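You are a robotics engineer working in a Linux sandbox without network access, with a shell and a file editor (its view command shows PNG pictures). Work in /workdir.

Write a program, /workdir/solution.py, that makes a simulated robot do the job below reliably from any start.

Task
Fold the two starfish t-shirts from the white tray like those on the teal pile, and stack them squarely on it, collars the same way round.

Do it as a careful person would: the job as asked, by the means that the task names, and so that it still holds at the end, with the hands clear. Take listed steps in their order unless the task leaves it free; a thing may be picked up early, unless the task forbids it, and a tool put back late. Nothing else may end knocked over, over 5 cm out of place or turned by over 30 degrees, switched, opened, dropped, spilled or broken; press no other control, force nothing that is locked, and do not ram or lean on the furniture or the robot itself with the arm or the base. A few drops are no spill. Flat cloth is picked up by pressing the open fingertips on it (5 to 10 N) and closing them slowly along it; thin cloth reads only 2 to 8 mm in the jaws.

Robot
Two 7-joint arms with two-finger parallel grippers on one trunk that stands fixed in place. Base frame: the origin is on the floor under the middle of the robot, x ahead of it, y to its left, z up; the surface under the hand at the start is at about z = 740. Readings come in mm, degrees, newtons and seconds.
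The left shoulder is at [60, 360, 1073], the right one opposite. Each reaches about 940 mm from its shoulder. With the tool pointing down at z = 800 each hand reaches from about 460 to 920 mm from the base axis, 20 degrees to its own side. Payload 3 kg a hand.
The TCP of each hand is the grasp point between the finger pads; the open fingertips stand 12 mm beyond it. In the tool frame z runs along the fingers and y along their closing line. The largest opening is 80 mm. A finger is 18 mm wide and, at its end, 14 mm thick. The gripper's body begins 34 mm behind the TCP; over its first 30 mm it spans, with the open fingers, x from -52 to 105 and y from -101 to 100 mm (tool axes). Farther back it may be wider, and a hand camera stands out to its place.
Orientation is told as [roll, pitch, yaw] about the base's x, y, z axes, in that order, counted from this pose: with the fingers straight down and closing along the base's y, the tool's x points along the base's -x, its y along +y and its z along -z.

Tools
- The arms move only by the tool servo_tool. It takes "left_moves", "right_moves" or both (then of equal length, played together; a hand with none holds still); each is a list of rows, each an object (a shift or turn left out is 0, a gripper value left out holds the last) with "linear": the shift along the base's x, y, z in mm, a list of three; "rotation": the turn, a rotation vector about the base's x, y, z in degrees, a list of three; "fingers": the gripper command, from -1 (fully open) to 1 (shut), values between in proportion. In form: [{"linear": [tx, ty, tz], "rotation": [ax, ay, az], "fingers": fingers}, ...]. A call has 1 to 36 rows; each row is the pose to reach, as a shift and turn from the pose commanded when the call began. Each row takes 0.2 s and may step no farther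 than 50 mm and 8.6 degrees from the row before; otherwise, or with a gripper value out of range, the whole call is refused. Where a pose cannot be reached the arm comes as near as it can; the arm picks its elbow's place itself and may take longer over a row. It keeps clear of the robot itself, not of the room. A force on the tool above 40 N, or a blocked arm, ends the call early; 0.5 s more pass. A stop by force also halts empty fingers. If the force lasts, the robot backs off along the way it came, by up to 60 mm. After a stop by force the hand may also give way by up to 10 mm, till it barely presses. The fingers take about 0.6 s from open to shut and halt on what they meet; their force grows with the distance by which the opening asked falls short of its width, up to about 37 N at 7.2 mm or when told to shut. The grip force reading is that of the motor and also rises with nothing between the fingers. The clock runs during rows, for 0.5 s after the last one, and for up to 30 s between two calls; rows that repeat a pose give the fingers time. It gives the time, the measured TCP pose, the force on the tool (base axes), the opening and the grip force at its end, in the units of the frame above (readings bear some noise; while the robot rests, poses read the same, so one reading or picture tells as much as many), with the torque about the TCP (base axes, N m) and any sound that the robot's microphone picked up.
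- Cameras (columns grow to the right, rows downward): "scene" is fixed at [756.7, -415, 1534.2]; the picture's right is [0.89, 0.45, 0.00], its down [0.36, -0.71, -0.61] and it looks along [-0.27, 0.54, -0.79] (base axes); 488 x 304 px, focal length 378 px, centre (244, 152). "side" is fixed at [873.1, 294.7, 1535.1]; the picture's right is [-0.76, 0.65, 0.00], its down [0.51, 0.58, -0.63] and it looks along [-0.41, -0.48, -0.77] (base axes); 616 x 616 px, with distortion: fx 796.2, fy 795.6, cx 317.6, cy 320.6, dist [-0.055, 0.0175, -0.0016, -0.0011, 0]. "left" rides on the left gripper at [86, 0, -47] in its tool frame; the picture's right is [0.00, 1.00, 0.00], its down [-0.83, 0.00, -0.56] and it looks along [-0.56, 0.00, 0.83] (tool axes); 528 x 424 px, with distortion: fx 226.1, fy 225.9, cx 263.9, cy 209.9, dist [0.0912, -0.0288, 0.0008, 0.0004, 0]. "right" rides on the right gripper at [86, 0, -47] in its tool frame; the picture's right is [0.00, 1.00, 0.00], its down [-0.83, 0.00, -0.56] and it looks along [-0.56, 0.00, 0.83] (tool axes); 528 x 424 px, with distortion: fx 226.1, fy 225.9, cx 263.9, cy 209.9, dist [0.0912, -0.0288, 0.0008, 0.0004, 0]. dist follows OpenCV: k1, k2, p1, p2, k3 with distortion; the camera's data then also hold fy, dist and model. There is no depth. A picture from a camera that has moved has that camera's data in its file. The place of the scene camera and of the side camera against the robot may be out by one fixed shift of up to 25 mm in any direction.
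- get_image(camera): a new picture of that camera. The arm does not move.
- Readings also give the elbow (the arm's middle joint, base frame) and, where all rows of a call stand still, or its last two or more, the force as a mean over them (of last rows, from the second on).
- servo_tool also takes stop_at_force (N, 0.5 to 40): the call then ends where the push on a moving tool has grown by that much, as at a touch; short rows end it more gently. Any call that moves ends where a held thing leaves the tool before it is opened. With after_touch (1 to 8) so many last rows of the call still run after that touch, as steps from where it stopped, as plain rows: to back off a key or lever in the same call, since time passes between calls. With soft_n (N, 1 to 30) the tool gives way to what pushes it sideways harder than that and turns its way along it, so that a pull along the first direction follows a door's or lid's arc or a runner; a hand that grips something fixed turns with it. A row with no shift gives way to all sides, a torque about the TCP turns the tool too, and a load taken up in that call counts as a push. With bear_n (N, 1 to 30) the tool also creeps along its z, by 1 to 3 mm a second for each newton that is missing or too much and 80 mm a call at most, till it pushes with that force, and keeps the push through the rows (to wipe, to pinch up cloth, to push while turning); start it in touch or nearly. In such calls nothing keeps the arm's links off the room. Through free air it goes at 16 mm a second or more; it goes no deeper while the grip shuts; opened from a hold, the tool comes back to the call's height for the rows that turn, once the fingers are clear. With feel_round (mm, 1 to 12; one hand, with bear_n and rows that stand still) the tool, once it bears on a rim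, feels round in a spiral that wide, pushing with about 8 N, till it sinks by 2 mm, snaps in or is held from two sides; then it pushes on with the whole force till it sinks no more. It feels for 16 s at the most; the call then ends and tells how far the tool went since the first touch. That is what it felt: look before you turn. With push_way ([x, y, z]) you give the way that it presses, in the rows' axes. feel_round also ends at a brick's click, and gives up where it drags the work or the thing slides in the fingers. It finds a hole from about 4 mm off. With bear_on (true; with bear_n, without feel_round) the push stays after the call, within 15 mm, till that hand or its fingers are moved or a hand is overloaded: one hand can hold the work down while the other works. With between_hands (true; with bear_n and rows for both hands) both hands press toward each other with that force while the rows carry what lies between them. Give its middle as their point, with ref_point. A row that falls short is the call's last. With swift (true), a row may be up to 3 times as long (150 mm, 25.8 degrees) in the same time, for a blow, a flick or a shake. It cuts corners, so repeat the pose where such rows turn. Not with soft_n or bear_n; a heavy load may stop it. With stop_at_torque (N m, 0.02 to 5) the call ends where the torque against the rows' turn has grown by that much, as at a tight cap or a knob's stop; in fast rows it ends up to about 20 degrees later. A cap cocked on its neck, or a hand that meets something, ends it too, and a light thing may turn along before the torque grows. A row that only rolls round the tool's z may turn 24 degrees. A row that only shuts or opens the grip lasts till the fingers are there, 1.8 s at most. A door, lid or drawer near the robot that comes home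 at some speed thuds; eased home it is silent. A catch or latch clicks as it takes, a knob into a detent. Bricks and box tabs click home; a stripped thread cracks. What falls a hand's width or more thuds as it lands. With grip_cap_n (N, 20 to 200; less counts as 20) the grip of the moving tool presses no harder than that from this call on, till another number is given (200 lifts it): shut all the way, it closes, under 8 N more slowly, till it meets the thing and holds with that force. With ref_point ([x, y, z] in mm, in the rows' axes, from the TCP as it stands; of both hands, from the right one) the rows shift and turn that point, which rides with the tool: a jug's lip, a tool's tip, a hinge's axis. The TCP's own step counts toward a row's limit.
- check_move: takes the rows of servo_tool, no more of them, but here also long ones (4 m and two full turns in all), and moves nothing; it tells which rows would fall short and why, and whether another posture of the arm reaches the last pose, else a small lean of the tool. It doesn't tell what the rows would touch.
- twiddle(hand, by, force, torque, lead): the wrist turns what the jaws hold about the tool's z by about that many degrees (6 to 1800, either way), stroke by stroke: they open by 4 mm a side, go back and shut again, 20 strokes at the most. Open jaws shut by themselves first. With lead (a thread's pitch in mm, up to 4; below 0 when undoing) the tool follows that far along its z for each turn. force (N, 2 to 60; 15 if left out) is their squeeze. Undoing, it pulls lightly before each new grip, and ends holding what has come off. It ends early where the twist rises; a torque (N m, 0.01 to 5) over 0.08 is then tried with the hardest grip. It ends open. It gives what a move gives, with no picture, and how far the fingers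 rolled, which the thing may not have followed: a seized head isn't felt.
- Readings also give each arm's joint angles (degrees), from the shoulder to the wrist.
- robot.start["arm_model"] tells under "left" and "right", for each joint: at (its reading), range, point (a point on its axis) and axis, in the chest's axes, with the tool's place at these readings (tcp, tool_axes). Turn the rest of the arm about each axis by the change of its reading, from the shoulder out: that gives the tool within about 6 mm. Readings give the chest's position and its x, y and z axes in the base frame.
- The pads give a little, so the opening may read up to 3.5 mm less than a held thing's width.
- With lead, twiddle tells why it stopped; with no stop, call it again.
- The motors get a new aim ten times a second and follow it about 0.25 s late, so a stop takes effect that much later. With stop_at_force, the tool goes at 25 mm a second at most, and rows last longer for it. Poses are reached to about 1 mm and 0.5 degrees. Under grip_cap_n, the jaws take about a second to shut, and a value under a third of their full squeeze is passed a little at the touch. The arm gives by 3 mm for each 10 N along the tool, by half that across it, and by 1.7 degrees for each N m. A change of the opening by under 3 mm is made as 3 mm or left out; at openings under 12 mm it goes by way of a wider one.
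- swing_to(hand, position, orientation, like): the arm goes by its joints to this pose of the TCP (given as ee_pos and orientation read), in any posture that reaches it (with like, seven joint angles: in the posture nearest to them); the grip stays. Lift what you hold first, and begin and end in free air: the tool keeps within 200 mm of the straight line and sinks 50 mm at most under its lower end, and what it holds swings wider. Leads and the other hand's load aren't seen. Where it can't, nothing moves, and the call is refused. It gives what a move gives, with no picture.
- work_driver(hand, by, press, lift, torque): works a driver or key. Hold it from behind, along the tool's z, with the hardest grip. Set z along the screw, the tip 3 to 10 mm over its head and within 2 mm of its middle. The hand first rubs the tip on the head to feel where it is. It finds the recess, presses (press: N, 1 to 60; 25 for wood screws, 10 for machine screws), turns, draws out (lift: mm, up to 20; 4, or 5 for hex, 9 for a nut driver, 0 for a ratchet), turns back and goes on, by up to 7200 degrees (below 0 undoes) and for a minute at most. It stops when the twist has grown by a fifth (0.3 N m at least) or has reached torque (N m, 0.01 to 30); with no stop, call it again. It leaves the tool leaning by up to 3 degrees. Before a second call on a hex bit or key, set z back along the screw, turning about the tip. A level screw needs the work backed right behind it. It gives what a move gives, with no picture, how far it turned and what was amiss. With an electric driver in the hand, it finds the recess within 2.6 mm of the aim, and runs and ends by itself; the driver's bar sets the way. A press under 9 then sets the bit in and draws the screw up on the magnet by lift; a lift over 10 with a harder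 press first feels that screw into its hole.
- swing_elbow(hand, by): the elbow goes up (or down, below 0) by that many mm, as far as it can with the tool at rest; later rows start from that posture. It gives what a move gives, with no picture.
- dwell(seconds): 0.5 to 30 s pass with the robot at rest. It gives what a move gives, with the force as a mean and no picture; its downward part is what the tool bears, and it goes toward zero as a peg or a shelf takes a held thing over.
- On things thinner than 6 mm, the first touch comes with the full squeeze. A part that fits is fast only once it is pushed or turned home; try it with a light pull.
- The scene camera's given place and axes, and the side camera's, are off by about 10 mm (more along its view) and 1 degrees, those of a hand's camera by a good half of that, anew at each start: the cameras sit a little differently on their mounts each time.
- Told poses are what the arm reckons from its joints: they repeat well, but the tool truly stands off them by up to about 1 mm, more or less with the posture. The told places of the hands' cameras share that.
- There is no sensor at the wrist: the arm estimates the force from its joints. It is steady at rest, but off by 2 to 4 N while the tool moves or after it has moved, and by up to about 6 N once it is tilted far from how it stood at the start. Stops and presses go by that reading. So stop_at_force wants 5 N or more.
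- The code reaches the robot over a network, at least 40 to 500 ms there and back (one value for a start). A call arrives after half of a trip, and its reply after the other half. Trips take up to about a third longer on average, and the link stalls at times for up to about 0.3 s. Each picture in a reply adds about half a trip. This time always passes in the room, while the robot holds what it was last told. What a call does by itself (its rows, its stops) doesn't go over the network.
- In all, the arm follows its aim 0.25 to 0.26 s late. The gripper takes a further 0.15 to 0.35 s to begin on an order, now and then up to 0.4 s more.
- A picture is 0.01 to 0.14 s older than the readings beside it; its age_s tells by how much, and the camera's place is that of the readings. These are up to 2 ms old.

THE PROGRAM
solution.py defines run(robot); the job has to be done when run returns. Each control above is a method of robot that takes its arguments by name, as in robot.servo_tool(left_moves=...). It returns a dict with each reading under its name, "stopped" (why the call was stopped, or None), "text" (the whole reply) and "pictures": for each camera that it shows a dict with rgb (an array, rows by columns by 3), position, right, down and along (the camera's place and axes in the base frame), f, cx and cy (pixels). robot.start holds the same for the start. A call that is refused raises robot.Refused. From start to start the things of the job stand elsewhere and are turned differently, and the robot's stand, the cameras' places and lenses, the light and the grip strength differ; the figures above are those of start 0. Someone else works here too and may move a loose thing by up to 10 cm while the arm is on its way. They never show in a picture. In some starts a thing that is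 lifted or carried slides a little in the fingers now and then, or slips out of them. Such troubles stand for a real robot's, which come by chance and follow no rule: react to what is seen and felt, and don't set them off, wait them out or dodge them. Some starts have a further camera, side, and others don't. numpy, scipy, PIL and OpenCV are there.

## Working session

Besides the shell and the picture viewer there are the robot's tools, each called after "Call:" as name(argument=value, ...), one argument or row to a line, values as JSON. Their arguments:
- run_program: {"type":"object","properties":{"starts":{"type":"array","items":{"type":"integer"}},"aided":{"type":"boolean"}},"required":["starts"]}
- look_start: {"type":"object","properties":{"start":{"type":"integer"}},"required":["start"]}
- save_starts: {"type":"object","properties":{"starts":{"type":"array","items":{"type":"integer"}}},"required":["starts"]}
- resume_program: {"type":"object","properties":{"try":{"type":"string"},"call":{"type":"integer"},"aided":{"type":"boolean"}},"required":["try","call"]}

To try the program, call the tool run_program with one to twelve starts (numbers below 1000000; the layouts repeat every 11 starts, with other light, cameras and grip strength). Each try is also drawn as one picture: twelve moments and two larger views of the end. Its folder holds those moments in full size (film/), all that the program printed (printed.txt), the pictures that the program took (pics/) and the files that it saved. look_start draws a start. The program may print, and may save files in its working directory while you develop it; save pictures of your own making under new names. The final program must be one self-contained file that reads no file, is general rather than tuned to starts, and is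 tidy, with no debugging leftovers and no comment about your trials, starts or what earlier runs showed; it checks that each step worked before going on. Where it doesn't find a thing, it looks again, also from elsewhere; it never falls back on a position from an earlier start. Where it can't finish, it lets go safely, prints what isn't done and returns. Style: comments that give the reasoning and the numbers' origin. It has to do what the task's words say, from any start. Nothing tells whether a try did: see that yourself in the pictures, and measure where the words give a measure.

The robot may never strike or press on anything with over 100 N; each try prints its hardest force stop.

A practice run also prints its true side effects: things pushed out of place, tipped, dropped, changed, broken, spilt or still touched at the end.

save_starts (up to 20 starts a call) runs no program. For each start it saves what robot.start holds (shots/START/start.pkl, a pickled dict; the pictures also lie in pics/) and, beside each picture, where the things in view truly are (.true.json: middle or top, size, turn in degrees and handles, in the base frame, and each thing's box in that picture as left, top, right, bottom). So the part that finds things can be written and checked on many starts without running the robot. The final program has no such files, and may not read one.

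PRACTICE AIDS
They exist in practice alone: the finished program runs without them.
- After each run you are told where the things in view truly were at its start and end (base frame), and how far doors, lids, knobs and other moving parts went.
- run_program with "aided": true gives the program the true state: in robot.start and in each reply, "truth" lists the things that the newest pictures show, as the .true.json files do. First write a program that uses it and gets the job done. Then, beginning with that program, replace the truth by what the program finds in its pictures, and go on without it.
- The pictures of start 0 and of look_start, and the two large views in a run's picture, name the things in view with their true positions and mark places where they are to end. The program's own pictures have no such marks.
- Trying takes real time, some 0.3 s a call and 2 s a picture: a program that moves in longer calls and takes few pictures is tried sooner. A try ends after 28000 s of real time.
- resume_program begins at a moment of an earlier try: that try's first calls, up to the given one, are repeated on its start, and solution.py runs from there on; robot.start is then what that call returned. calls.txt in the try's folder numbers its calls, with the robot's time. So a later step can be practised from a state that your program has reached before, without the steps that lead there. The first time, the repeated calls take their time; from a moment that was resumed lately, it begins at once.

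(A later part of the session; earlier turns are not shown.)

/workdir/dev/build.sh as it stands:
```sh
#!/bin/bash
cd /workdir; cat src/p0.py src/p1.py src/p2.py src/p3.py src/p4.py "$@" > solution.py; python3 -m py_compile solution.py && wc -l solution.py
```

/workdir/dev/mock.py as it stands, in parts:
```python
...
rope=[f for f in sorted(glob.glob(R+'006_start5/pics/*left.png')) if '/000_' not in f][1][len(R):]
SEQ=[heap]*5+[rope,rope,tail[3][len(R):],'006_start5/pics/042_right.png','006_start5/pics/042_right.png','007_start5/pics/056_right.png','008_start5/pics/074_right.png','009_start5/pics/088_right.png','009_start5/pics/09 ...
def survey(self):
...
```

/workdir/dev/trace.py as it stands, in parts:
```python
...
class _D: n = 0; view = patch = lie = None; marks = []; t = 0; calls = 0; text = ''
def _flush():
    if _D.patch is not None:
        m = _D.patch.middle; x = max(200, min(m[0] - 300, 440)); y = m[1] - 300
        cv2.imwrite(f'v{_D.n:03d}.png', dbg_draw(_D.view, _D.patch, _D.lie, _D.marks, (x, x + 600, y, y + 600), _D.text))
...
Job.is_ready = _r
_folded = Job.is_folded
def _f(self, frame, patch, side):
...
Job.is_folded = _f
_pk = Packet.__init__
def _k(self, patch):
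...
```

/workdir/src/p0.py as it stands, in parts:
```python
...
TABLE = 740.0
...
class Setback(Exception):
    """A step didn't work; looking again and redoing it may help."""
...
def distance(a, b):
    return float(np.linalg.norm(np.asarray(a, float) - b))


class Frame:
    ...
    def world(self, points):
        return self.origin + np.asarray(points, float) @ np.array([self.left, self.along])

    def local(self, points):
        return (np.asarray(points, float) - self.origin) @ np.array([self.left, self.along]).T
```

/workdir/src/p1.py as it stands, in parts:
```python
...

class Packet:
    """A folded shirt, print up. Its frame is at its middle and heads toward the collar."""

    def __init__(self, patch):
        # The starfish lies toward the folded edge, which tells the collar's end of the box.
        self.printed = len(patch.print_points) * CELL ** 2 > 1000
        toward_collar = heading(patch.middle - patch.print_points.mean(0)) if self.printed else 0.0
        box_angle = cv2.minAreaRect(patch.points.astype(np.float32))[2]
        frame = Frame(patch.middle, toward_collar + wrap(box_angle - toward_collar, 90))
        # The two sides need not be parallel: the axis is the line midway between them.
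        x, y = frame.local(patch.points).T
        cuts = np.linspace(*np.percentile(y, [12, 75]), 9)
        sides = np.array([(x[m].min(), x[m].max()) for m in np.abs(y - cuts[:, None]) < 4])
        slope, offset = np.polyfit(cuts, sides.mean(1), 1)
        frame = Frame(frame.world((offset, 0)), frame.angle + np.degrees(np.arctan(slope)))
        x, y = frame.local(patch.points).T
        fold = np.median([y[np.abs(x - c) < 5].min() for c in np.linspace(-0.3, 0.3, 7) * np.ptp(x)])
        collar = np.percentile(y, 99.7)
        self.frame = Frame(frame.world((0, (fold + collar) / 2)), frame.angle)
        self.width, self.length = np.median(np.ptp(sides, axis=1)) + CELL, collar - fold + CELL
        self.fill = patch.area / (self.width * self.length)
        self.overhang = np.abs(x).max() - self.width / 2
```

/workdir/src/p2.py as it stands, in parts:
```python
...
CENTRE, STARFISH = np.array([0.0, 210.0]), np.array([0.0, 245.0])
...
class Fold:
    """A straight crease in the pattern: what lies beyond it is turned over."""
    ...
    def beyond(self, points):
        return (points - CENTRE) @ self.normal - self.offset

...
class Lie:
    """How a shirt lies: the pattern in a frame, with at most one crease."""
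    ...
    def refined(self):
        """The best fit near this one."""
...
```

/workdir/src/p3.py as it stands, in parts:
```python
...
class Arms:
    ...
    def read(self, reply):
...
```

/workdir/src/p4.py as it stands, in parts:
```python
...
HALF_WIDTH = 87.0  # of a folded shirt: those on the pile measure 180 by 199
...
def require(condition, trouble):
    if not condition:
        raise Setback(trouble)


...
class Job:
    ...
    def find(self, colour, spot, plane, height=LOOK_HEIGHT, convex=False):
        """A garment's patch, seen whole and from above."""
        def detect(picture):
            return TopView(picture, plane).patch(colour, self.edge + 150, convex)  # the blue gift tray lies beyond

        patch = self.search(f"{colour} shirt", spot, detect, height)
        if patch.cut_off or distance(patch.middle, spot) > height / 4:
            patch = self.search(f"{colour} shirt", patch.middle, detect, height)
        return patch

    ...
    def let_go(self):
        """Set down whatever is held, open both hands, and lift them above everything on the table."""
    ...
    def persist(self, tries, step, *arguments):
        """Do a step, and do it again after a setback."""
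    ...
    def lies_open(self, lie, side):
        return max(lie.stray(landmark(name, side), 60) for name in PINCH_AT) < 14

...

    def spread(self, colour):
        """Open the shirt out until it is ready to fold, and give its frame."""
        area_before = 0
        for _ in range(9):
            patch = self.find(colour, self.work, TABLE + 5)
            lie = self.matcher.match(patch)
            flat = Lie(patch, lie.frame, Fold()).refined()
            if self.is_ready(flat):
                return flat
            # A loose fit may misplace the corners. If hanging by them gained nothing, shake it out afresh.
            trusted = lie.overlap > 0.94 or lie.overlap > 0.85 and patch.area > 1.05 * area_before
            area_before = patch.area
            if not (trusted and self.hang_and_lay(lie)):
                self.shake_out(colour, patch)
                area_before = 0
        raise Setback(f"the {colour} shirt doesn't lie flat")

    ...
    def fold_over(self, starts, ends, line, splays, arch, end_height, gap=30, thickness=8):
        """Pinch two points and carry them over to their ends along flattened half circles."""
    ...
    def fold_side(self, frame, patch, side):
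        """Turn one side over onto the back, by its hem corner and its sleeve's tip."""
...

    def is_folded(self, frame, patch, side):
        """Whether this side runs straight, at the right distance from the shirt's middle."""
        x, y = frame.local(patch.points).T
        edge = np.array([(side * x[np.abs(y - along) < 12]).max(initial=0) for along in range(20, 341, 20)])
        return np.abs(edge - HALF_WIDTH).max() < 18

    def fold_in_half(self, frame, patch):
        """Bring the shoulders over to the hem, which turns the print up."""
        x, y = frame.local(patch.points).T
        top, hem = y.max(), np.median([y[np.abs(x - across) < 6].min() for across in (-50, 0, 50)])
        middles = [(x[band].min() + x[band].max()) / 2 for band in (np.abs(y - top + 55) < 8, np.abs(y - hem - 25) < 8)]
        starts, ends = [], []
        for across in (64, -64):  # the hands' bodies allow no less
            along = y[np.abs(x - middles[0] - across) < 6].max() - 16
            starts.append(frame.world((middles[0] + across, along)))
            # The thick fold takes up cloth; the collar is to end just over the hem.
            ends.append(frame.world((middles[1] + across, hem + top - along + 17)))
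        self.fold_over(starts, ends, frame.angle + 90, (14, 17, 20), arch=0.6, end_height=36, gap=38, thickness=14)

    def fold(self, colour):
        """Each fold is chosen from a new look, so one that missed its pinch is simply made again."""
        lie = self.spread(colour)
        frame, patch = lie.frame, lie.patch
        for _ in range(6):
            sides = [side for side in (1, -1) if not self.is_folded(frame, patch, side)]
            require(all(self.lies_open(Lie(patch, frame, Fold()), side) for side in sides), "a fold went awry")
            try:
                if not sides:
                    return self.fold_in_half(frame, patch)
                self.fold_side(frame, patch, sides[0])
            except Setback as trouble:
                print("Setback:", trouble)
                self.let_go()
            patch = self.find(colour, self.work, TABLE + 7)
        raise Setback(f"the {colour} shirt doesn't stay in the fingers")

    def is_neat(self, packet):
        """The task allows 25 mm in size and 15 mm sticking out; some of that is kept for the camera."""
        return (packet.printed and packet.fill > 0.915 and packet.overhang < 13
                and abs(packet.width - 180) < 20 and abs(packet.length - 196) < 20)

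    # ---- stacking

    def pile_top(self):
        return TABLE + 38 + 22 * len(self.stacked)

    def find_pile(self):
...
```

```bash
    for y in (150,0): self.tray_in(self.look((460,-130),yaw=y))
S.Job.survey=survey
real=S.require
def soft(c,t):
    if not c: print('   (would raise)',t)
S.require=soft
S.LIMIT=1e9
S.run(Robot())
E
chmod +x dev/build.sh; dev/build.sh dev/trace.py; time python3 dev/mock.py 2>&1 | cut -c1-190
```

```text
1113 solution.py
  1 do/survey                    n= 8 t=  2.3 dt=2.3 real=0 |l [410, 135, 975] F=[0, 0, 0] g=80.0 |r [406, -99, 1144] F=[0, 0, 0] g=80.0
  TRAY (array([ 470., -145.]), np.float64(20.7)) shift [0. 0.] edge 50 work [ 510. -195.]
  3 do/survey                    n= 8 t=  4.6 dt=2.3 real=0 |l [410, 135, 975] F=[0, 0, 0] g=80.0 |r [522, -130, 1144] F=[0, 0, 0] g=80.0
  TRAY (array([ 470., -145.]), np.float64(20.7)) shift [0. 0.] edge 50 work [ 510. -195.]
  5 do/slide_tray                n= 1 t=  5.5 dt=0.9 real=0 |l [410, 135, 975] F=[0, 0, 0] g=80.0 |r [572, -195, 1144] F=[0, 0, 0] g=80.0
  TRAY (array([ 470., -145.]), np.float64(20.7)) shift [0. 0.] edge 50 work [ 510. -195.]
  7 do/slide_tray                n= 3 t=  6.8 dt=1.3 real=0 |l [410, 135, 975] F=[0, 0, 0] g=80.0 |r [592, -199, 900] F=[0, 0, 0] g=44.0
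  8 do/slide_tray                n= 3 t=  8.1 dt=1.3 real=0 |r [592, -199, 772] F=[0, 0, 0] g=44.0
  9 do/slide_tray                n= 1 t=  9.0 dt=0.9 real=0 |r [592, -199, 772] F=[0, 0, 0] g=3
 10 do/slide_tray                n=21 t= 13.9 dt=4.9 real=0 |r [792, -515, 772] F=[0, 0, 0] g=3
 11 slide_tray/put_down          n= 1 t= 14.8 dt=0.9 real=0 |r [792, -515, 772] F=[0, 0, 0] g=40.0
 12 slide_tray/put_down          n= 3 t= 16.1 dt=1.3 real=0 |r [792, -515, 902] F=[0, 0, 0] g=40.0
 13 do/slide_tray                n= 5 t= 17.8 dt=1.7 real=0 |l [410, 135, 975] F=[0, 0, 0] g=80.0 |r [780, -408, 1144] F=[0, 0, 0] g=80.0
  TRAY (array([ 424., -151.]), np.float64(-90.9)) shift [0. 0.] edge 50 work [ 510. -195.]
   (would raise) the tray isn't where it was slid
 15 fold_and_stack/find          n= 3 t= 19.1 dt=1.3 real=0 |l [410, 135, 975] F=[0, 0, 0] g=80.0 |r [572, -195, 1144] F=[0, 0, 0] g=80.0
  VIEW 1 blue area=24 at [792. -69.] cut=False
 17 fold_and_stack/find          n= 2 t= 20.2 dt=1.1 real=0 |l [410, 135, 975] F=[0, 0, 0] g=80.0 |r [736, -116, 1144] F=[0, 0, 0] g=80.0
  VIEW 2 blue area=24 at [792. -69.] cut=False
  PACKET at [789. -70.] ang=-14.7 172x163 fill=0.847 over=2 printed=False
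 19 spread/find                  n= 2 t= 21.3 dt=1.1 real=0 |l [410, 135, 975] F=[0, 0, 0] g=80.0 |r [572, -195, 1144] F=[0, 0, 0] g=80.0
  VIEW 3 blue area=24 at [797. -68.] cut=False
 21 spread/find                  n= 2 t= 22.4 dt=1.1 real=0 |l [410, 135, 975] F=[0, 0, 0] g=80.0 |r [736, -117, 1144] F=[0, 0, 0] g=80.0
  VIEW 4 blue area=24 at [797. -68.] cut=False
  LIE ov=0.384 up=False at [720. -76.] ang=98 fold=-0,1 {'shoulder': (0, 0), 'hem': (0, 0), 'sleeve': (0, 0)}
 23 draw_out/find                n= 1 t= 23.3 dt=0.9 real=0 |l [410, 135, 975] F=[0, 0, 0] g=80.0 |r [736, -117, 1144] F=[0, 0, 0] g=80.0
  VIEW 5 blue area=21 at [776. -74.] cut=False
 25 shake_out/draw_out           n=11 t= 26.2 dt=2.9 real=0 |l [410, 135, 975] F=[0, 0, 0] g=80.0 |r [762, -66, 910] F=[0, 0, 0] g=40.0
 26 shake_out/draw_out           n= 2 t= 27.3 dt=1.1 real=0 |r [762, -66, 825] F=[0, 0, 0] g=40.0
 27 shake_out/draw_out           n= 1 t= 28.2 dt=0.9 real=0 |r [762, -66, 825] F=[0, 0, 0] g=3
 28 shake_out/draw_out           n=35 t= 35.9 dt=7.7 real=0 |r [510, -425, 795] F=[0, 0, 0] g=3
 29 draw_out/put_down            n= 1 t= 36.8 dt=0.9 real=0 |r [510, -425, 795] F=[0, 0, 0] g=50.0
 30 draw_out/put_down            n= 3 t= 38.1 dt=1.3 real=0 |r [510, -465, 905] F=[0, 0, 0] g=50.0
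 31 shake_out/find               n= 4 t= 39.6 dt=1.5 real=0 |l [410, 135, 975] F=[0, 0, 0] g=80.0 |r [572, -195, 1144] F=[0, 0, 0] g=80.0
  VIEW 6 blue area=38 at [ 481. -354.] cut=False
 33 shake_out/find               n= 2 t= 40.7 dt=1.1 real=0 |l [410, 135, 975] F=[0, 0, 0] g=80.0 |r [544, -354, 1144] F=[0, 0, 0] g=80.0
  VIEW 7 blue area=38 at [ 481. -354.] cut=False
 35 spread/shake_out             n= 7 t= 42.8 dt=2.1 real=0 |l [522, -246, 835] F=[0, 0, 0] g=30.0 |r [520, -535, 1020] F=[0, 0, 0] g=80.0
 36 _pi/pinch                    n= 2 t= 43.9 dt=1.1 real=0 |l [522, -246, 764] F=[0, 0, 0] g=30.0
 37 _pi/pinch                    n= 7 t= 46.0 dt=2.1 real=0 |l [522, -246, 764] F=[0, 0, 0] g=3
 38 spread/shake_out             n=25 t= 51.7 dt=5.7 real=0 |l [510, 5, 990] F=[0, 0, 0] g=3
 39 spread/shake_out             n= 3 t= 53.0 dt=1.3 real=0 |r [541, -281, 1064] F=[0, 0, 0] g=80.0
  VIEW 8 blue area=25 at [459. -74.] cut=False
 41 spread/shake_out             n= 4 t= 54.5 dt=1.5 real=0 |r [468, -154, 835] F=[0, 0, 0] g=30.0
 42 _pi/pinch                    n= 2 t= 55.6 dt=1.1 real=0 |r [468, -154, 764] F=[0, 0, 0] g=30.0
 43 _pi/pinch                    n= 7 t= 57.7 dt=2.1 real=0 |r [468, -154, 764] F=[0, 0, 0] g=3
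 44 spread/shake_out             n=18 t= 62.0 dt=4.3 real=0 |l [315, -25, 1055] F=[0, 0, 0] g=3 |r [315, -305, 1055] F=[0, 0, 0] g=3
 45 shake_out/stretch_and_lay    n=28 t= 68.3 dt=6.3 real=0 |l [315, 85, 1055] F=[0, 0, 0] g=3 |r [315, -415, 1055] F=[0, 0, 0] g=3
 46 shake_out/stretch_and_lay    n=12 t= 71.4 dt=3.1 real=0 |l [620, 82, 765] F=[0, 0, 0] g=3 |r [620, -412, 765] F=[0, 0, 0] g=3
 47 stretch_and_lay/put_down     n= 1 t= 72.3 dt=0.9 real=0 |l [620, 82, 765] F=[0, 0, 0] g=30.0 |r [620, -412, 765] F=[0, 0, 0] g=30.0
 48 stretch_and_lay/put_down     n= 2 t= 73.4 dt=1.1 real=0 |l [620, 82, 845] F=[0, 0, 0] g=30.0 |r [620, -412, 845] F=[0, 0, 0] g=30.0
 49 spread/find                  n= 5 t= 75.1 dt=1.7 real=0 |l [410, 135, 975] F=[0, 0, 0] g=30.0 |r [572, -195, 1144] F=[0, 0, 0] g=80.0
  VIEW 9 blue area=64 at [ 623. -200.] cut=False
  LIE ov=0.921 up=False at [ 697. -209.] ang=-101 fold=354,19 {'shoulder': (1, 1), 'hem': (1, 0), 'sleeve': (0, 2)}
  CAN True 156 
 52 hang_and_lay/pinch_and_follow n= 5 t= 76.8 dt=1.7 real=0 |l [610, -22, 835] F=[0, 0, 0] g=30.0 |r [622, -354, 835] F=[0, 0, 0] g=30.0
 53 _pi/pinch                    n= 2 t= 77.9 dt=1.1 real=0 |l [610, -22, 760] F=[0, 0, 0] g=30.0 |r [622, -354, 760] F=[0, 0, 0] g=30.0
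 54 _pi/pinch                    n= 5 t= 79.6 dt=1.7 real=0 |l [610, -22, 760] F=[0, 0, 0] g=3 |r [622, -354, 760] F=[0, 0, 0] g=3
 55 hang_and_lay/pinch_and_follow n=12 t= 82.7 dt=3.1 real=0 |l [740, 21, 1125] F=[0, 0, 0] g=3 |r [740, -311, 1125] F=[0, 0, 0] g=3
 56 hang_and_lay/stretch_and_lay n= 6 t= 84.6 dt=1.9 real=0 |l [740, 44, 1125] F=[0, 0, 0] g=3 |r [740, -334, 1125] F=[0, 0, 0] g=3
 57 hang_and_lay/stretch_and_lay n=13 t= 87.9 dt=3.3 real=0 |l [365, 41, 765] F=[0, 0, 0] g=3 |r [365, -331, 765] F=[0, 0, 0] g=3
 58 stretch_and_lay/put_down     n= 1 t= 88.8 dt=0.9 real=0 |l [365, 41, 765] F=[0, 0, 0] g=30.0 |r [365, -331, 765] F=[0, 0, 0] g=30.0
 59 stretch_and_lay/put_down     n= 2 t= 89.9 dt=1.1 real=0 |l [365, 41, 845] F=[0, 0, 0] g=30.0 |r [365, -331, 845] F=[0, 0, 0] g=30.0
 60 spread/find                  n= 5 t= 91.6 dt=1.7 real=0 |l [410, 135, 975] F=[0, 0, 0] g=30.0 |r [572, -195, 1144] F=[0, 0, 0] g=80.0
  VIEW 10 blue area=64 at [ 623. -200.] cut=False
  LIE ov=0.921 up=False at [ 697. -209.] ang=-101 fold=354,19 {'shoulder': (1, 1), 'hem': (1, 0), 'sleeve': (0, 2)}
 62 spread/shake_out             n= 6 t= 93.5 dt=1.9 real=0 |l [626, -4, 835] F=[0, 0, 0] g=30.0 |r [520, -535, 1020] F=[0, 0, 0] g=80.0
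 63 _pi/pinch                    n= 2 t= 94.6 dt=1.1 real=0 |l [626, -4, 764] F=[0, 0, 0] g=30.0
 64 _pi/pinch                    n= 7 t= 96.7 dt=2.1 real=0 |l [626, -4, 764] F=[0, 0, 0] g=3
 65 spread/shake_out             n=27 t=102.8 dt=6.1 real=0 |l [510, 5, 990] F=[0, 0, 0] g=3
 66 spread/shake_out             n= 3 t=104.1 dt=1.3 real=0 |r [541, -281, 1064] F=[0, 0, 0] g=80.0
  VIEW 11 blue area=111 at [ 544. -189.] cut=False
 68 spread/shake_out             n= 4 t=105.6 dt=1.5 real=0 |r [552, -362, 835] F=[0, 0, 0] g=30.0
 69 _pi/pinch                    n= 2 t=106.7 dt=1.1 real=0 |r [552, -362, 764] F=[0, 0, 0] g=30.0
 70 _pi/pinch                    n= 7 t=108.8 dt=2.1 real=0 |r [552, -362, 764] F=[0, 0, 0] g=3
 71 spread/shake_out             n=20 t=113.5 dt=4.7 real=0 |l [315, 52, 1055] F=[0, 0, 0] g=3 |r [315, -382, 1055] F=[0, 0, 0] g=3
 72 shake_out/stretch_and_lay    n= 9 t=116.0 dt=2.5 real=0 |l [315, 85, 1055] F=[0, 0, 0] g=3 |r [315, -415, 1055] F=[0, 0, 0] g=3
 73 shake_out/stretch_and_lay    n=12 t=119.1 dt=3.1 real=0 |l [620, 82, 765] F=[0, 0, 0] g=3 |r [620, -412, 765] F=[0, 0, 0] g=3
 74 stretch_and_lay/put_down     n= 1 t=120.0 dt=0.9 real=0 |l [620, 82, 765] F=[0, 0, 0] g=30.0 |r [620, -412, 765] F=[0, 0, 0] g=30.0
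 75 stretch_and_lay/put_down     n= 2 t=121.1 dt=1.1 real=0 |l [620, 82, 845] F=[0, 0, 0] g=30.0 |r [620, -412, 845] F=[0, 0, 0] g=30.0
 76 spread/find                  n= 5 t=122.8 dt=1.7 real=0 |l [410, 135, 975] F=[0, 0, 0] g=30.0 |r [572, -195, 1144] F=[0, 0, 0] g=80.0
  VIEW 12 blue area=121 at [ 508. -186.] cut=False
  LIE ov=0.977 up=False at [ 522. -195.] ang=-19 fold=184,183 {'shoulder': (2, 2), 'hem': (2, 2), 'sleeve': (2, 0)}
  FLAT False ov=0.961 off=[12. -0.] ang=-19 [2, 2, 3, 1, 3, 34]
  CAN True 57 
 79 hang_and_lay/pinch_and_follow n= 4 t=124.3 dt=1.5 real=0 |l [684, -134, 835] F=[0, 0, 0] g=30.0 |r [614, -342, 835] F=[0, 0, 0] g=30.0
 80 _pi/pinch                    n= 2 t=125.4 dt=1.1 real=0 |l [684, -134, 760] F=[0, 0, 0] g=30.0 |r [614, -342, 760] F=[0, 0, 0] g=30.0
 81 _pi/pinch                    n= 5 t=127.1 dt=1.7 real=0 |l [684, -134, 760] F=[0, 0, 0] g=3 |r [614, -342, 760] F=[0, 0, 0] g=3
 82 hang_and_lay/pinch_and_follow n=14 t=130.6 dt=3.5 real=0 |l [280, -85, 1125] F=[0, 0, 0] g=3 |r [280, -305, 1125] F=[0, 0, 0] g=3
 83 hang_and_lay/stretch_and_lay n= 7 t=132.7 dt=2.1 real=0 |l [280, -60, 1125] F=[0, 0, 0] g=3 |r [280, -330, 1125] F=[0, 0, 0] g=3
 84 hang_and_lay/stretch_and_lay n=13 t=136.0 dt=3.3 real=0 |l [655, -63, 765] F=[0, 0, 0] g=3 |r [655, -327, 765] F=[0, 0, 0] g=3
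 85 stretch_and_lay/put_down     n= 1 t=136.9 dt=0.9 real=0 |l [655, -63, 765] F=[0, 0, 0] g=30.0 |r [655, -327, 765] F=[0, 0, 0] g=30.0
 86 stretch_and_lay/put_down     n= 2 t=138.0 dt=1.1 real=0 |l [655, -63, 845] F=[0, 0, 0] g=30.0 |r [655, -327, 845] F=[0, 0, 0] g=30.0
 87 spread/find                  n= 5 t=139.7 dt=1.7 real=0 |l [410, 135, 975] F=[0, 0, 0] g=30.0 |r [572, -195, 1144] F=[0, 0, 0] g=80.0
  VIEW 13 blue area=124 at [ 518. -186.] cut=False
  LIE ov=0.982 up=False at [ 530. -186.] ang=-1 fold=168,236 {'shoulder': (2, 2), 'hem': (2, 2), 'sleeve': (2, 1)}
  FLAT True ov=0.981 off=[20.  9.] ang=-1 [3, 3, 5, 1, 3, 4]
  SIDE 1 [145, 146, 146, 147, 148, 193, 217, 234, 190] y -1 389
  SIDE -1 [149, 149, 146, 147, 147, 194, 219, 227, 180] y -1 389
  CAN True 48 
 90 fold_over/pinch_and_follow   n= 9 t=142.2 dt=2.5 real=0 |l [338, -51, 835] F=[0, 0, 0] g=30.0 |r [620, 26, 835] F=[0, 0, 0] g=30.0
     >> ['CLEAR 48 TILT 0']
 91 _pi/pinch                    n= 2 t=143.3 dt=1.1 real=0 |l [338, -51, 760] F=[0, 0, 0] g=30.0 |r [620, 26, 760] F=[0, 0, 0] g=30.0
 92 _pi/pinch                    n= 5 t=145.0 dt=1.7 real=0 |l [338, -51, 760] F=[0, 0, 0] g=3 |r [620, 26, 760] F=[0, 0, 0] g=3
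 93 fold_over/pinch_and_follow   n= 8 t=147.3 dt=2.3 real=0 |l [336, -137, 766] F=[0, 0, 0] g=3 |r [616, -203, 766] F=[0, 0, 0] g=3
 94 fold_over/put_down           n= 1 t=148.2 dt=0.9 real=0 |l [336, -137, 766] F=[0, 0, 0] g=30.0 |r [616, -203, 766] F=[0, 0, 0] g=30.0
 95 fold_over/put_down           n= 3 t=149.5 dt=1.3 real=0 |l [336, -152, 851] F=[0, 0, 0] g=30.0 |r [616, -218, 851] F=[0, 0, 0] g=30.0
 96 fold/find                    n= 9 t=152.0 dt=2.5 real=0 |l [410, 135, 975] F=[0, 0, 0] g=30.0 |r [572, -195, 1144] F=[0, 0, 0] g=80.0
  VIEW 14 blue area=91 at [ 511. -222.] cut=False
  SIDE 1 [89, 89, 86, 85, 85, 82, 83, 82, 80] y -6 391
  SIDE -1 [139, 139, 136, 137, 138, 190, 213, 219, 168] y -6 391
  CAN True 48 
 99 fold_over/pinch_and_follow   n= 9 t=154.5 dt=2.5 real=0 |l [332, -309, 835] F=[0, 0, 0] g=30.0 |r [600, -390, 835] F=[0, 0, 0] g=30.0
     >> ['CLEAR 48 TILT 0']
100 _pi/pinch                    n= 2 t=155.6 dt=1.1 real=0 |l [332, -309, 760] F=[0, 0, 0] g=30.0 |r [600, -390, 760] F=[0, 0, 0] g=30.0
101 _pi/pinch                    n= 5 t=157.3 dt=1.7 real=0 |l [332, -309, 760] F=[0, 0, 0] g=3 |r [600, -390, 760] F=[0, 0, 0] g=3
102 fold_over/pinch_and_follow   n= 8 t=159.6 dt=2.3 real=0 |l [333, -234, 766] F=[0, 0, 0] g=3 |r [604, -183, 766] F=[0, 0, 0] g=3
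103 fold_over/put_down           n= 1 t=160.5 dt=0.9 real=0 |l [333, -234, 766] F=[0, 0, 0] g=30.0 |r [604, -183, 766] F=[0, 0, 0] g=30.0
104 fold_over/put_down           n= 3 t=161.8 dt=1.3 real=0 |l [334, -220, 851] F=[0, 0, 0] g=30.0 |r [604, -168, 851] F=[0, 0, 0] g=30.0
     >> ['CLEAR 43 TILT 8']
105 fold/find                    n= 9 t=164.3 dt=2.5 real=0 |l [410, 135, 975] F=[0, 0, 0] g=30.0 |r [572, -195, 1144] F=[0, 0, 0] g=80.0
     >> ['CLEAR 49 TILT 0']
  VIEW 15 blue area=62 at [ 503. -197.] cut=False
  SIDE 1 [77, 76, 74, 73, 71, 68, 65, 64, 56] y -9 389
  SIDE -1 [93, 93, 92, 89, 89, 90, 91, 93, 94] y -9 389
   (would raise) a fold went awry
Traceback (most recent call last):
  File "/workdir/dev/mock.py", line 63, in <module>
    S.run(Robot())
    ~~~~~^^^^^^^^^
  File "/workdir/solution.py", line 1112, in run
    try: _run(_Spy(robot))
         ~~~~^^^^^^^^^^^^^
  File "/workdir/solution.py", line 1010, in run
    job.do()
    ~~~~~~^^
  File "/workdir/solution.py", line 1002, in do
    self.persist(5, self.fold_and_stack, colour)
    ~~~~~~~~~~~~^^^^^^^^^^^^^^^^^^^^^^^^^^^^^^^^
  File "/workdir/solution.py", line 702, in persist
    return step(*arguments)
  File "/workdir/solution.py", line 988, in fold_and_stack
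    self.fold(colour)
    ~~~~~~~~~^^^^^^^^
  File "/workdir/solution.py", line 930, in fold
    self.fold_side(frame, patch, sides[0])
    ~~~~~~~~~~~~~~^^^^^^^^^^^^^^^^^^^^^^^^
  File "/workdir/solution.py", line 893, in fold_side
    hem = y[np.abs(x - 125) < 8].min()
ValueError: zero-size array to reduction operation minimum which has no identity
real	0m8.645s
user	0m8.813s
sys	0m0.434s
```

```bash
cd /workdir; python3 - <<'E'
s=open('src/p4.py').read()
old=s[s.index("    def is_folded("):s.index("    def is_neat(")]
new='''    def fold_in_half(self, frame, patch):
        """Bring the shoulders over to the hem, which turns the print up."""
        x, y = frame.local(patch.points).T
        top, hem = y.max(), np.median([y[np.abs(x - across) < 6].min() for across in (-50, 0, 50)])
        middles = cross_cuts(x, y, (top - 55, hem + 25)).mean(1)
        starts, ends = [], []
        for across in (64, -64):  # the hands' bodies allow no less
            along = y[np.abs(x - middles[0] - across) < 6].max() - 16
            starts.append(frame.world((middles[0] + across, along)))
            # The thick fold takes up cloth; the collar is to end just over the hem.
            ends.append(frame.world((middles[1] + across, hem + top - along + 17)))
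        self.fold_over(starts, ends, frame.angle + 90, (14, 17, 20), arch=0.6, end_height=36, gap=38, thickness=14)

    def is_strip(self, frame, patch):
        """Whether both sides are folded in, straight and as far apart as the packet is to be wide."""
        x, y = frame.local(patch.points).T
        if np.ptp(y) < 365:
            return False
        widths = np.ptp(cross_cuts(x, y, np.linspace(y.min() + 25, y.max() - 50, 16)), axis=1)
        return np.abs(widths - 2 * HALF_WIDTH).max() < 24

    def fold(self, colour, spot):
        """Each fold is chosen from a new look, so one that missed its pinch is simply made again."""
        lie = self.spread(colour, spot)
        patch = lie.patch
        for _ in range(6):
            across = lie.frame.local(patch.points)[:, 0]
            sides = [side for side in (1, -1) if (side * across).max() > 160]
            if sides:  # a pinch draws the whole shirt 10 mm toward it, so the pattern is fitted anew
                lie = Lie(patch, lie.frame, Fold(0, HALF_WIDTH) if sides == [-1] else Fold()).refined()
                crease = np.abs(lie.fold.beyond(np.array([(HALF_WIDTH, 0), (HALF_WIDTH, 360)]))).max()
                require(lie.overlap > 0.93 and self.lies_open(lie, sides[0]) and (sides != [-1] or crease < 22), "a fold went awry")
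            else:
                require(self.is_strip(lie.frame, patch), "the sides aren't folded straight")
            try:
                if not sides:
                    return self.fold_in_half(lie.frame, patch)
                self.fold_side(lie.frame, patch, sides[0])
            except Setback as trouble:
                print("Setback:", trouble)
                self.let_go()
            patch = self.find(colour, self.work, TABLE + 7)
        raise Setback(f"the {colour} shirt doesn't stay in the fingers")

'''
s=s.replace(old,new)
s=s.replace('''    def spread(self, colour):
        """Open the shirt out until it is ready to fold, and give its frame."""
        area_before = 0
        for _ in range(9):
            patch = self.find(colour, self.work, TABLE + 5)
''','''    def spread(self, colour, spot):
        """Open the shirt out until it is ready to fold, and tell how it lies."""
        area_before = 0
        for _ in range(9):
            patch, spot = self.find(colour, spot, TABLE + 5), self.work
''')
s=s.replace("            self.fold(colour)\n","            self.fold(colour, spot)\n")
s=s.replace("if patch.cut_off or distance(patch.middle, spot) > height / 4:","if patch.cut_off or distance(patch.middle, spot) > height / 3:")
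open('src/p4.py','w').write(s)
s=open('src/p1.py').read()
s=s.replace('''class Packet:''','''def cross_cuts(x, y, places):
    """The least and the greatest x of a silhouette at each of these places along y."""
    return np.array([(x[band].min(), x[band].max()) for band in np.abs(y - np.array(places)[:, None]) < 5])


class Packet:''')
s=s.replace("sides = np.array([(x[m].min(), x[m].max()) for m in np.abs(y - cuts[:, None]) < 4])","sides = cross_cuts(x, y, cuts)")
open('src/p1.py','w').write(s)
s=open('dev/trace.py').read()
old=s[s.index("_folded = Job.is_folded"):s.index("_pk = Packet")]
new='''_strip = Job.is_strip
def _f(self, frame, patch):
    x, y = frame.local(patch.points).T
    print('  STRIP', cross_cuts(x, y, np.linspace(y.min() + 25, y.max() - 50, 8)).round().astype(int).tolist(), 'y', round(y.min()), round(y.max()))
    return _strip(self, frame, patch)
Job.is_strip = _f
_open = Job.lies_open
def _o(self, l, side):
    if _sys._getframe(1).f_code.co_name in ('fold',):
        _D.lie = l; _flush(); print(f'  REFIT ov={l.overlap:.3f} at {l.frame.world(CENTRE).round()} ang={l.frame.angle:.0f} crease', (HALF_WIDTH - l.fold.beyond(np.array([(HALF_WIDTH, 0), (HALF_WIDTH, 360)]))).round())
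    return _open(self, l, side)
Job.lies_open = _o
'''
s=s.replace(old,new); open('dev/trace.py','w').write(s)
s=open('dev/mock.py').read().replace("SEQ=[heap]*5+[rope,rope,","SEQ=[heap]*4+[rope,"); open('dev/mock.py','w').write(s)
E
dev/build.sh dev/trace.py; time python3 dev/mock.py 2>&1 | cut -c1-190 | tail -62
```

```text
1132 solution.py
  CAN True 57 
 72 hang_and_lay/pinch_and_follow n= 4 t=106.7 dt=1.5 real=0 |l [684, -134, 835] F=[0, 0, 0] g=30.0 |r [614, -342, 835] F=[0, 0, 0] g=30.0
 73 _pi/pinch                    n= 2 t=107.8 dt=1.1 real=0 |l [684, -134, 760] F=[0, 0, 0] g=30.0 |r [614, -342, 760] F=[0, 0, 0] g=30.0
 74 _pi/pinch                    n= 5 t=109.5 dt=1.7 real=0 |l [684, -134, 760] F=[0, 0, 0] g=3 |r [614, -342, 760] F=[0, 0, 0] g=3
 75 hang_and_lay/pinch_and_follow n=14 t=113.0 dt=3.5 real=0 |l [280, -85, 1125] F=[0, 0, 0] g=3 |r [280, -305, 1125] F=[0, 0, 0] g=3
 76 hang_and_lay/stretch_and_lay n= 7 t=115.1 dt=2.1 real=0 |l [280, -60, 1125] F=[0, 0, 0] g=3 |r [280, -330, 1125] F=[0, 0, 0] g=3
 77 hang_and_lay/stretch_and_lay n=13 t=118.4 dt=3.3 real=0 |l [655, -63, 765] F=[0, 0, 0] g=3 |r [655, -327, 765] F=[0, 0, 0] g=3
 78 stretch_and_lay/put_down     n= 1 t=119.3 dt=0.9 real=0 |l [655, -63, 765] F=[0, 0, 0] g=30.0 |r [655, -327, 765] F=[0, 0, 0] g=30.0
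 79 stretch_and_lay/put_down     n= 2 t=120.4 dt=1.1 real=0 |l [655, -63, 845] F=[0, 0, 0] g=30.0 |r [655, -327, 845] F=[0, 0, 0] g=30.0
 80 spread/find                  n= 5 t=122.1 dt=1.7 real=0 |l [410, 135, 975] F=[0, 0, 0] g=30.0 |r [572, -195, 1144] F=[0, 0, 0] g=80.0
  VIEW 11 blue area=124 at [ 518. -186.] cut=False
  LIE ov=0.982 up=False at [ 530. -186.] ang=-1 fold=168,236 {'shoulder': (2, 2), 'hem': (2, 2), 'sleeve': (2, 1)}
  FLAT True ov=0.981 off=[20.  9.] ang=-1 [3, 3, 5, 1, 3, 4]
  REFIT ov=0.981 at [ 530. -186.] ang=-1 crease [400. 400.]
  CAN True 48 
 83 fold_over/pinch_and_follow   n= 9 t=124.6 dt=2.5 real=0 |l [338, -51, 835] F=[0, 0, 0] g=30.0 |r [620, 26, 835] F=[0, 0, 0] g=30.0
     >> ['CLEAR 48 TILT 0']
 84 _pi/pinch                    n= 2 t=125.7 dt=1.1 real=0 |l [338, -51, 760] F=[0, 0, 0] g=30.0 |r [620, 26, 760] F=[0, 0, 0] g=30.0
 85 _pi/pinch                    n= 5 t=127.4 dt=1.7 real=0 |l [338, -51, 760] F=[0, 0, 0] g=3 |r [620, 26, 760] F=[0, 0, 0] g=3
 86 fold_over/pinch_and_follow   n= 8 t=129.7 dt=2.3 real=0 |l [336, -137, 766] F=[0, 0, 0] g=3 |r [616, -203, 766] F=[0, 0, 0] g=3
 87 fold_over/put_down           n= 1 t=130.6 dt=0.9 real=0 |l [336, -137, 766] F=[0, 0, 0] g=30.0 |r [616, -203, 766] F=[0, 0, 0] g=30.0
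 88 fold_over/put_down           n= 3 t=131.9 dt=1.3 real=0 |l [336, -152, 851] F=[0, 0, 0] g=30.0 |r [616, -218, 851] F=[0, 0, 0] g=30.0
 89 fold/find                    n= 9 t=134.4 dt=2.5 real=0 |l [410, 135, 975] F=[0, 0, 0] g=30.0 |r [572, -195, 1144] F=[0, 0, 0] g=80.0
  VIEW 12 blue area=91 at [ 511. -222.] cut=False
  REFIT ov=0.978 at [ 528. -181.] ang=-2 crease [86. 77.]
  CAN True 48 
 92 fold_over/pinch_and_follow   n= 9 t=136.9 dt=2.5 real=0 |l [332, -309, 835] F=[0, 0, 0] g=30.0 |r [600, -390, 835] F=[0, 0, 0] g=30.0
     >> ['CLEAR 48 TILT 0']
 93 _pi/pinch                    n= 2 t=138.0 dt=1.1 real=0 |l [332, -309, 760] F=[0, 0, 0] g=30.0 |r [600, -390, 760] F=[0, 0, 0] g=30.0
 94 _pi/pinch                    n= 5 t=139.7 dt=1.7 real=0 |l [332, -309, 760] F=[0, 0, 0] g=3 |r [600, -390, 760] F=[0, 0, 0] g=3
 95 fold_over/pinch_and_follow   n= 8 t=142.0 dt=2.3 real=0 |l [334, -220, 766] F=[0, 0, 0] g=3 |r [606, -174, 766] F=[0, 0, 0] g=3
 96 fold_over/put_down           n= 1 t=142.9 dt=0.9 real=0 |l [334, -220, 766] F=[0, 0, 0] g=30.0 |r [606, -174, 766] F=[0, 0, 0] g=30.0
 97 fold_over/put_down           n= 3 t=144.2 dt=1.3 real=0 |l [335, -205, 851] F=[0, 0, 0] g=30.0 |r [606, -159, 851] F=[0, 0, 0] g=30.0
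     >> ['CLEAR 44 TILT 8']
 98 fold/find                    n= 9 t=146.7 dt=2.5 real=0 |l [410, 135, 975] F=[0, 0, 0] g=30.0 |r [572, -195, 1144] F=[0, 0, 0] g=80.0
  VIEW 13 blue area=62 at [ 503. -197.] cut=False
  STRIP [[-100, 68], [-99, 69], [-98, 68], [-95, 66], [-93, 63], [-96, 60], [-97, 59], [-97, 53]] y -5 392
  CAN True 58 
101 fold_over/pinch_and_follow   n= 5 t=148.4 dt=1.7 real=0 |l [690, -144, 835] F=[0, 0, 0] g=38.0 |r [672, -272, 835] F=[0, 0, 0] g=38.0
102 _pi/pinch                    n= 2 t=149.5 dt=1.1 real=0 |l [690, -144, 766] F=[0, 0, 0] g=38.0 |r [672, -272, 766] F=[0, 0, 0] g=38.0
103 _pi/pinch                    n= 7 t=151.6 dt=2.1 real=0 |l [690, -144, 766] F=[0, 0, 0] g=3 |r [672, -272, 766] F=[0, 0, 0] g=3
104 fold_over/pinch_and_follow   n=12 t=154.7 dt=3.1 real=0 |l [358, -127, 776] F=[0, 0, 0] g=3 |r [369, -256, 776] F=[0, 0, 0] g=3
105 fold_over/put_down           n= 1 t=155.6 dt=0.9 real=0 |l [358, -127, 776] F=[0, 0, 0] g=38.0 |r [369, -256, 776] F=[0, 0, 0] g=38.0
106 fold_over/put_down           n= 3 t=156.9 dt=1.3 real=0 |l [343, -127, 861] F=[0, 0, 0] g=38.0 |r [354, -255, 861] F=[0, 0, 0] g=38.0
107 find_packet/find             n= 6 t=158.8 dt=1.9 real=0 |l [410, 135, 975] F=[0, 0, 0] g=38.0 |r [512, -850, 1009] F=[0, 0, 0] g=80.0
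  VIEW 14 teal area=33 at [ 458. -839.] cut=False
  PACKET at [ 459. -839.] ang=-3.8 181x189 fill=0.951 over=1 printed=True
109 find_packet/find             n= 6 t=160.7 dt=1.9 real=0 |l [410, 135, 975] F=[0, 0, 0] g=38.0 |r [477, -195, 990] F=[0, 0, 0] g=80.0
  VIEW 15 blue area=34 at [ 403. -189.] cut=False
  PACKET at [ 400. -188.] ang=178.7 178x204 fill=0.932 over=-0 printed=True
111 fold_and_stack/draw_onto_pile n= 5 t=162.4 dt=1.7 real=0 |l [410, 135, 975] F=[0, 0, 0] g=38.0 |r [492, -190, 855] F=[0, 0, 0] g=44.0
112 _pi/pinch                    n= 2 t=163.5 dt=1.1 real=0 |r [492, -191, 768] F=[0, 0, 0] g=44.0
113 _pi/pinch                    n= 7 t=165.6 dt=2.1 real=0 |r [492, -191, 768] F=[0, 0, 0] g=3
114 fold_and_stack/draw_onto_pile n=26 t=171.5 dt=5.9 real=0 |r [692, -782, 764] F=[0, 0, 0] g=3
115 fold_and_stack/draw_onto_pile n=27 t=177.6 dt=6.1 real=0 |r [370, -833, 803] F=[0, 0, 0] g=3
116 draw_onto_pile/put_down      n= 1 t=178.5 dt=0.9 real=0 |r [370, -833, 803] F=[0, 0, 0] g=45.0
117 draw_onto_pile/put_down      n= 4 t=180.0 dt=1.5 real=0 |r [340, -831, 923] F=[0, 0, 0] g=45.0
118 find_packet/find             n= 5 t=181.7 dt=1.7 real=0 |l [410, 135, 975] F=[0, 0, 0] g=38.0 |r [521, -839, 1031] F=[0, 0, 0] g=80.0
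  VIEW 16 blue area=33 at [ 462. -835.] cut=False
  PACKET at [ 462. -835.] ang=0.4 174x198 fill=0.959 over=0 printed=True
120 fold_and_stack/find          n= 6 t=183.6 dt=1.9 real=0 |l [410, 135, 975] F=[0, 0, 0] g=38.0 |r [572, -195, 1144] F=[0, 0, 0] g=80.0
end of mock
real	0m9.047s
user	0m9.497s
sys	0m0.296s
```

```bash
cd /workdir; cat > dev/w1.py <<'E'
import os as _os
LIMIT = 200
def _do(self):
    self.persist(3, self.survey)
    self.persist(3, self.slide_tray, True)
    self.persist(3, self.fold_and_stack, 'orange' if _os.getcwd()[-2:] in ('23', '25') else 'blue')
Job.do = _do
E
dev/build.sh dev/trace.py dev/w1.py
```

```text
1139 solution.py
```

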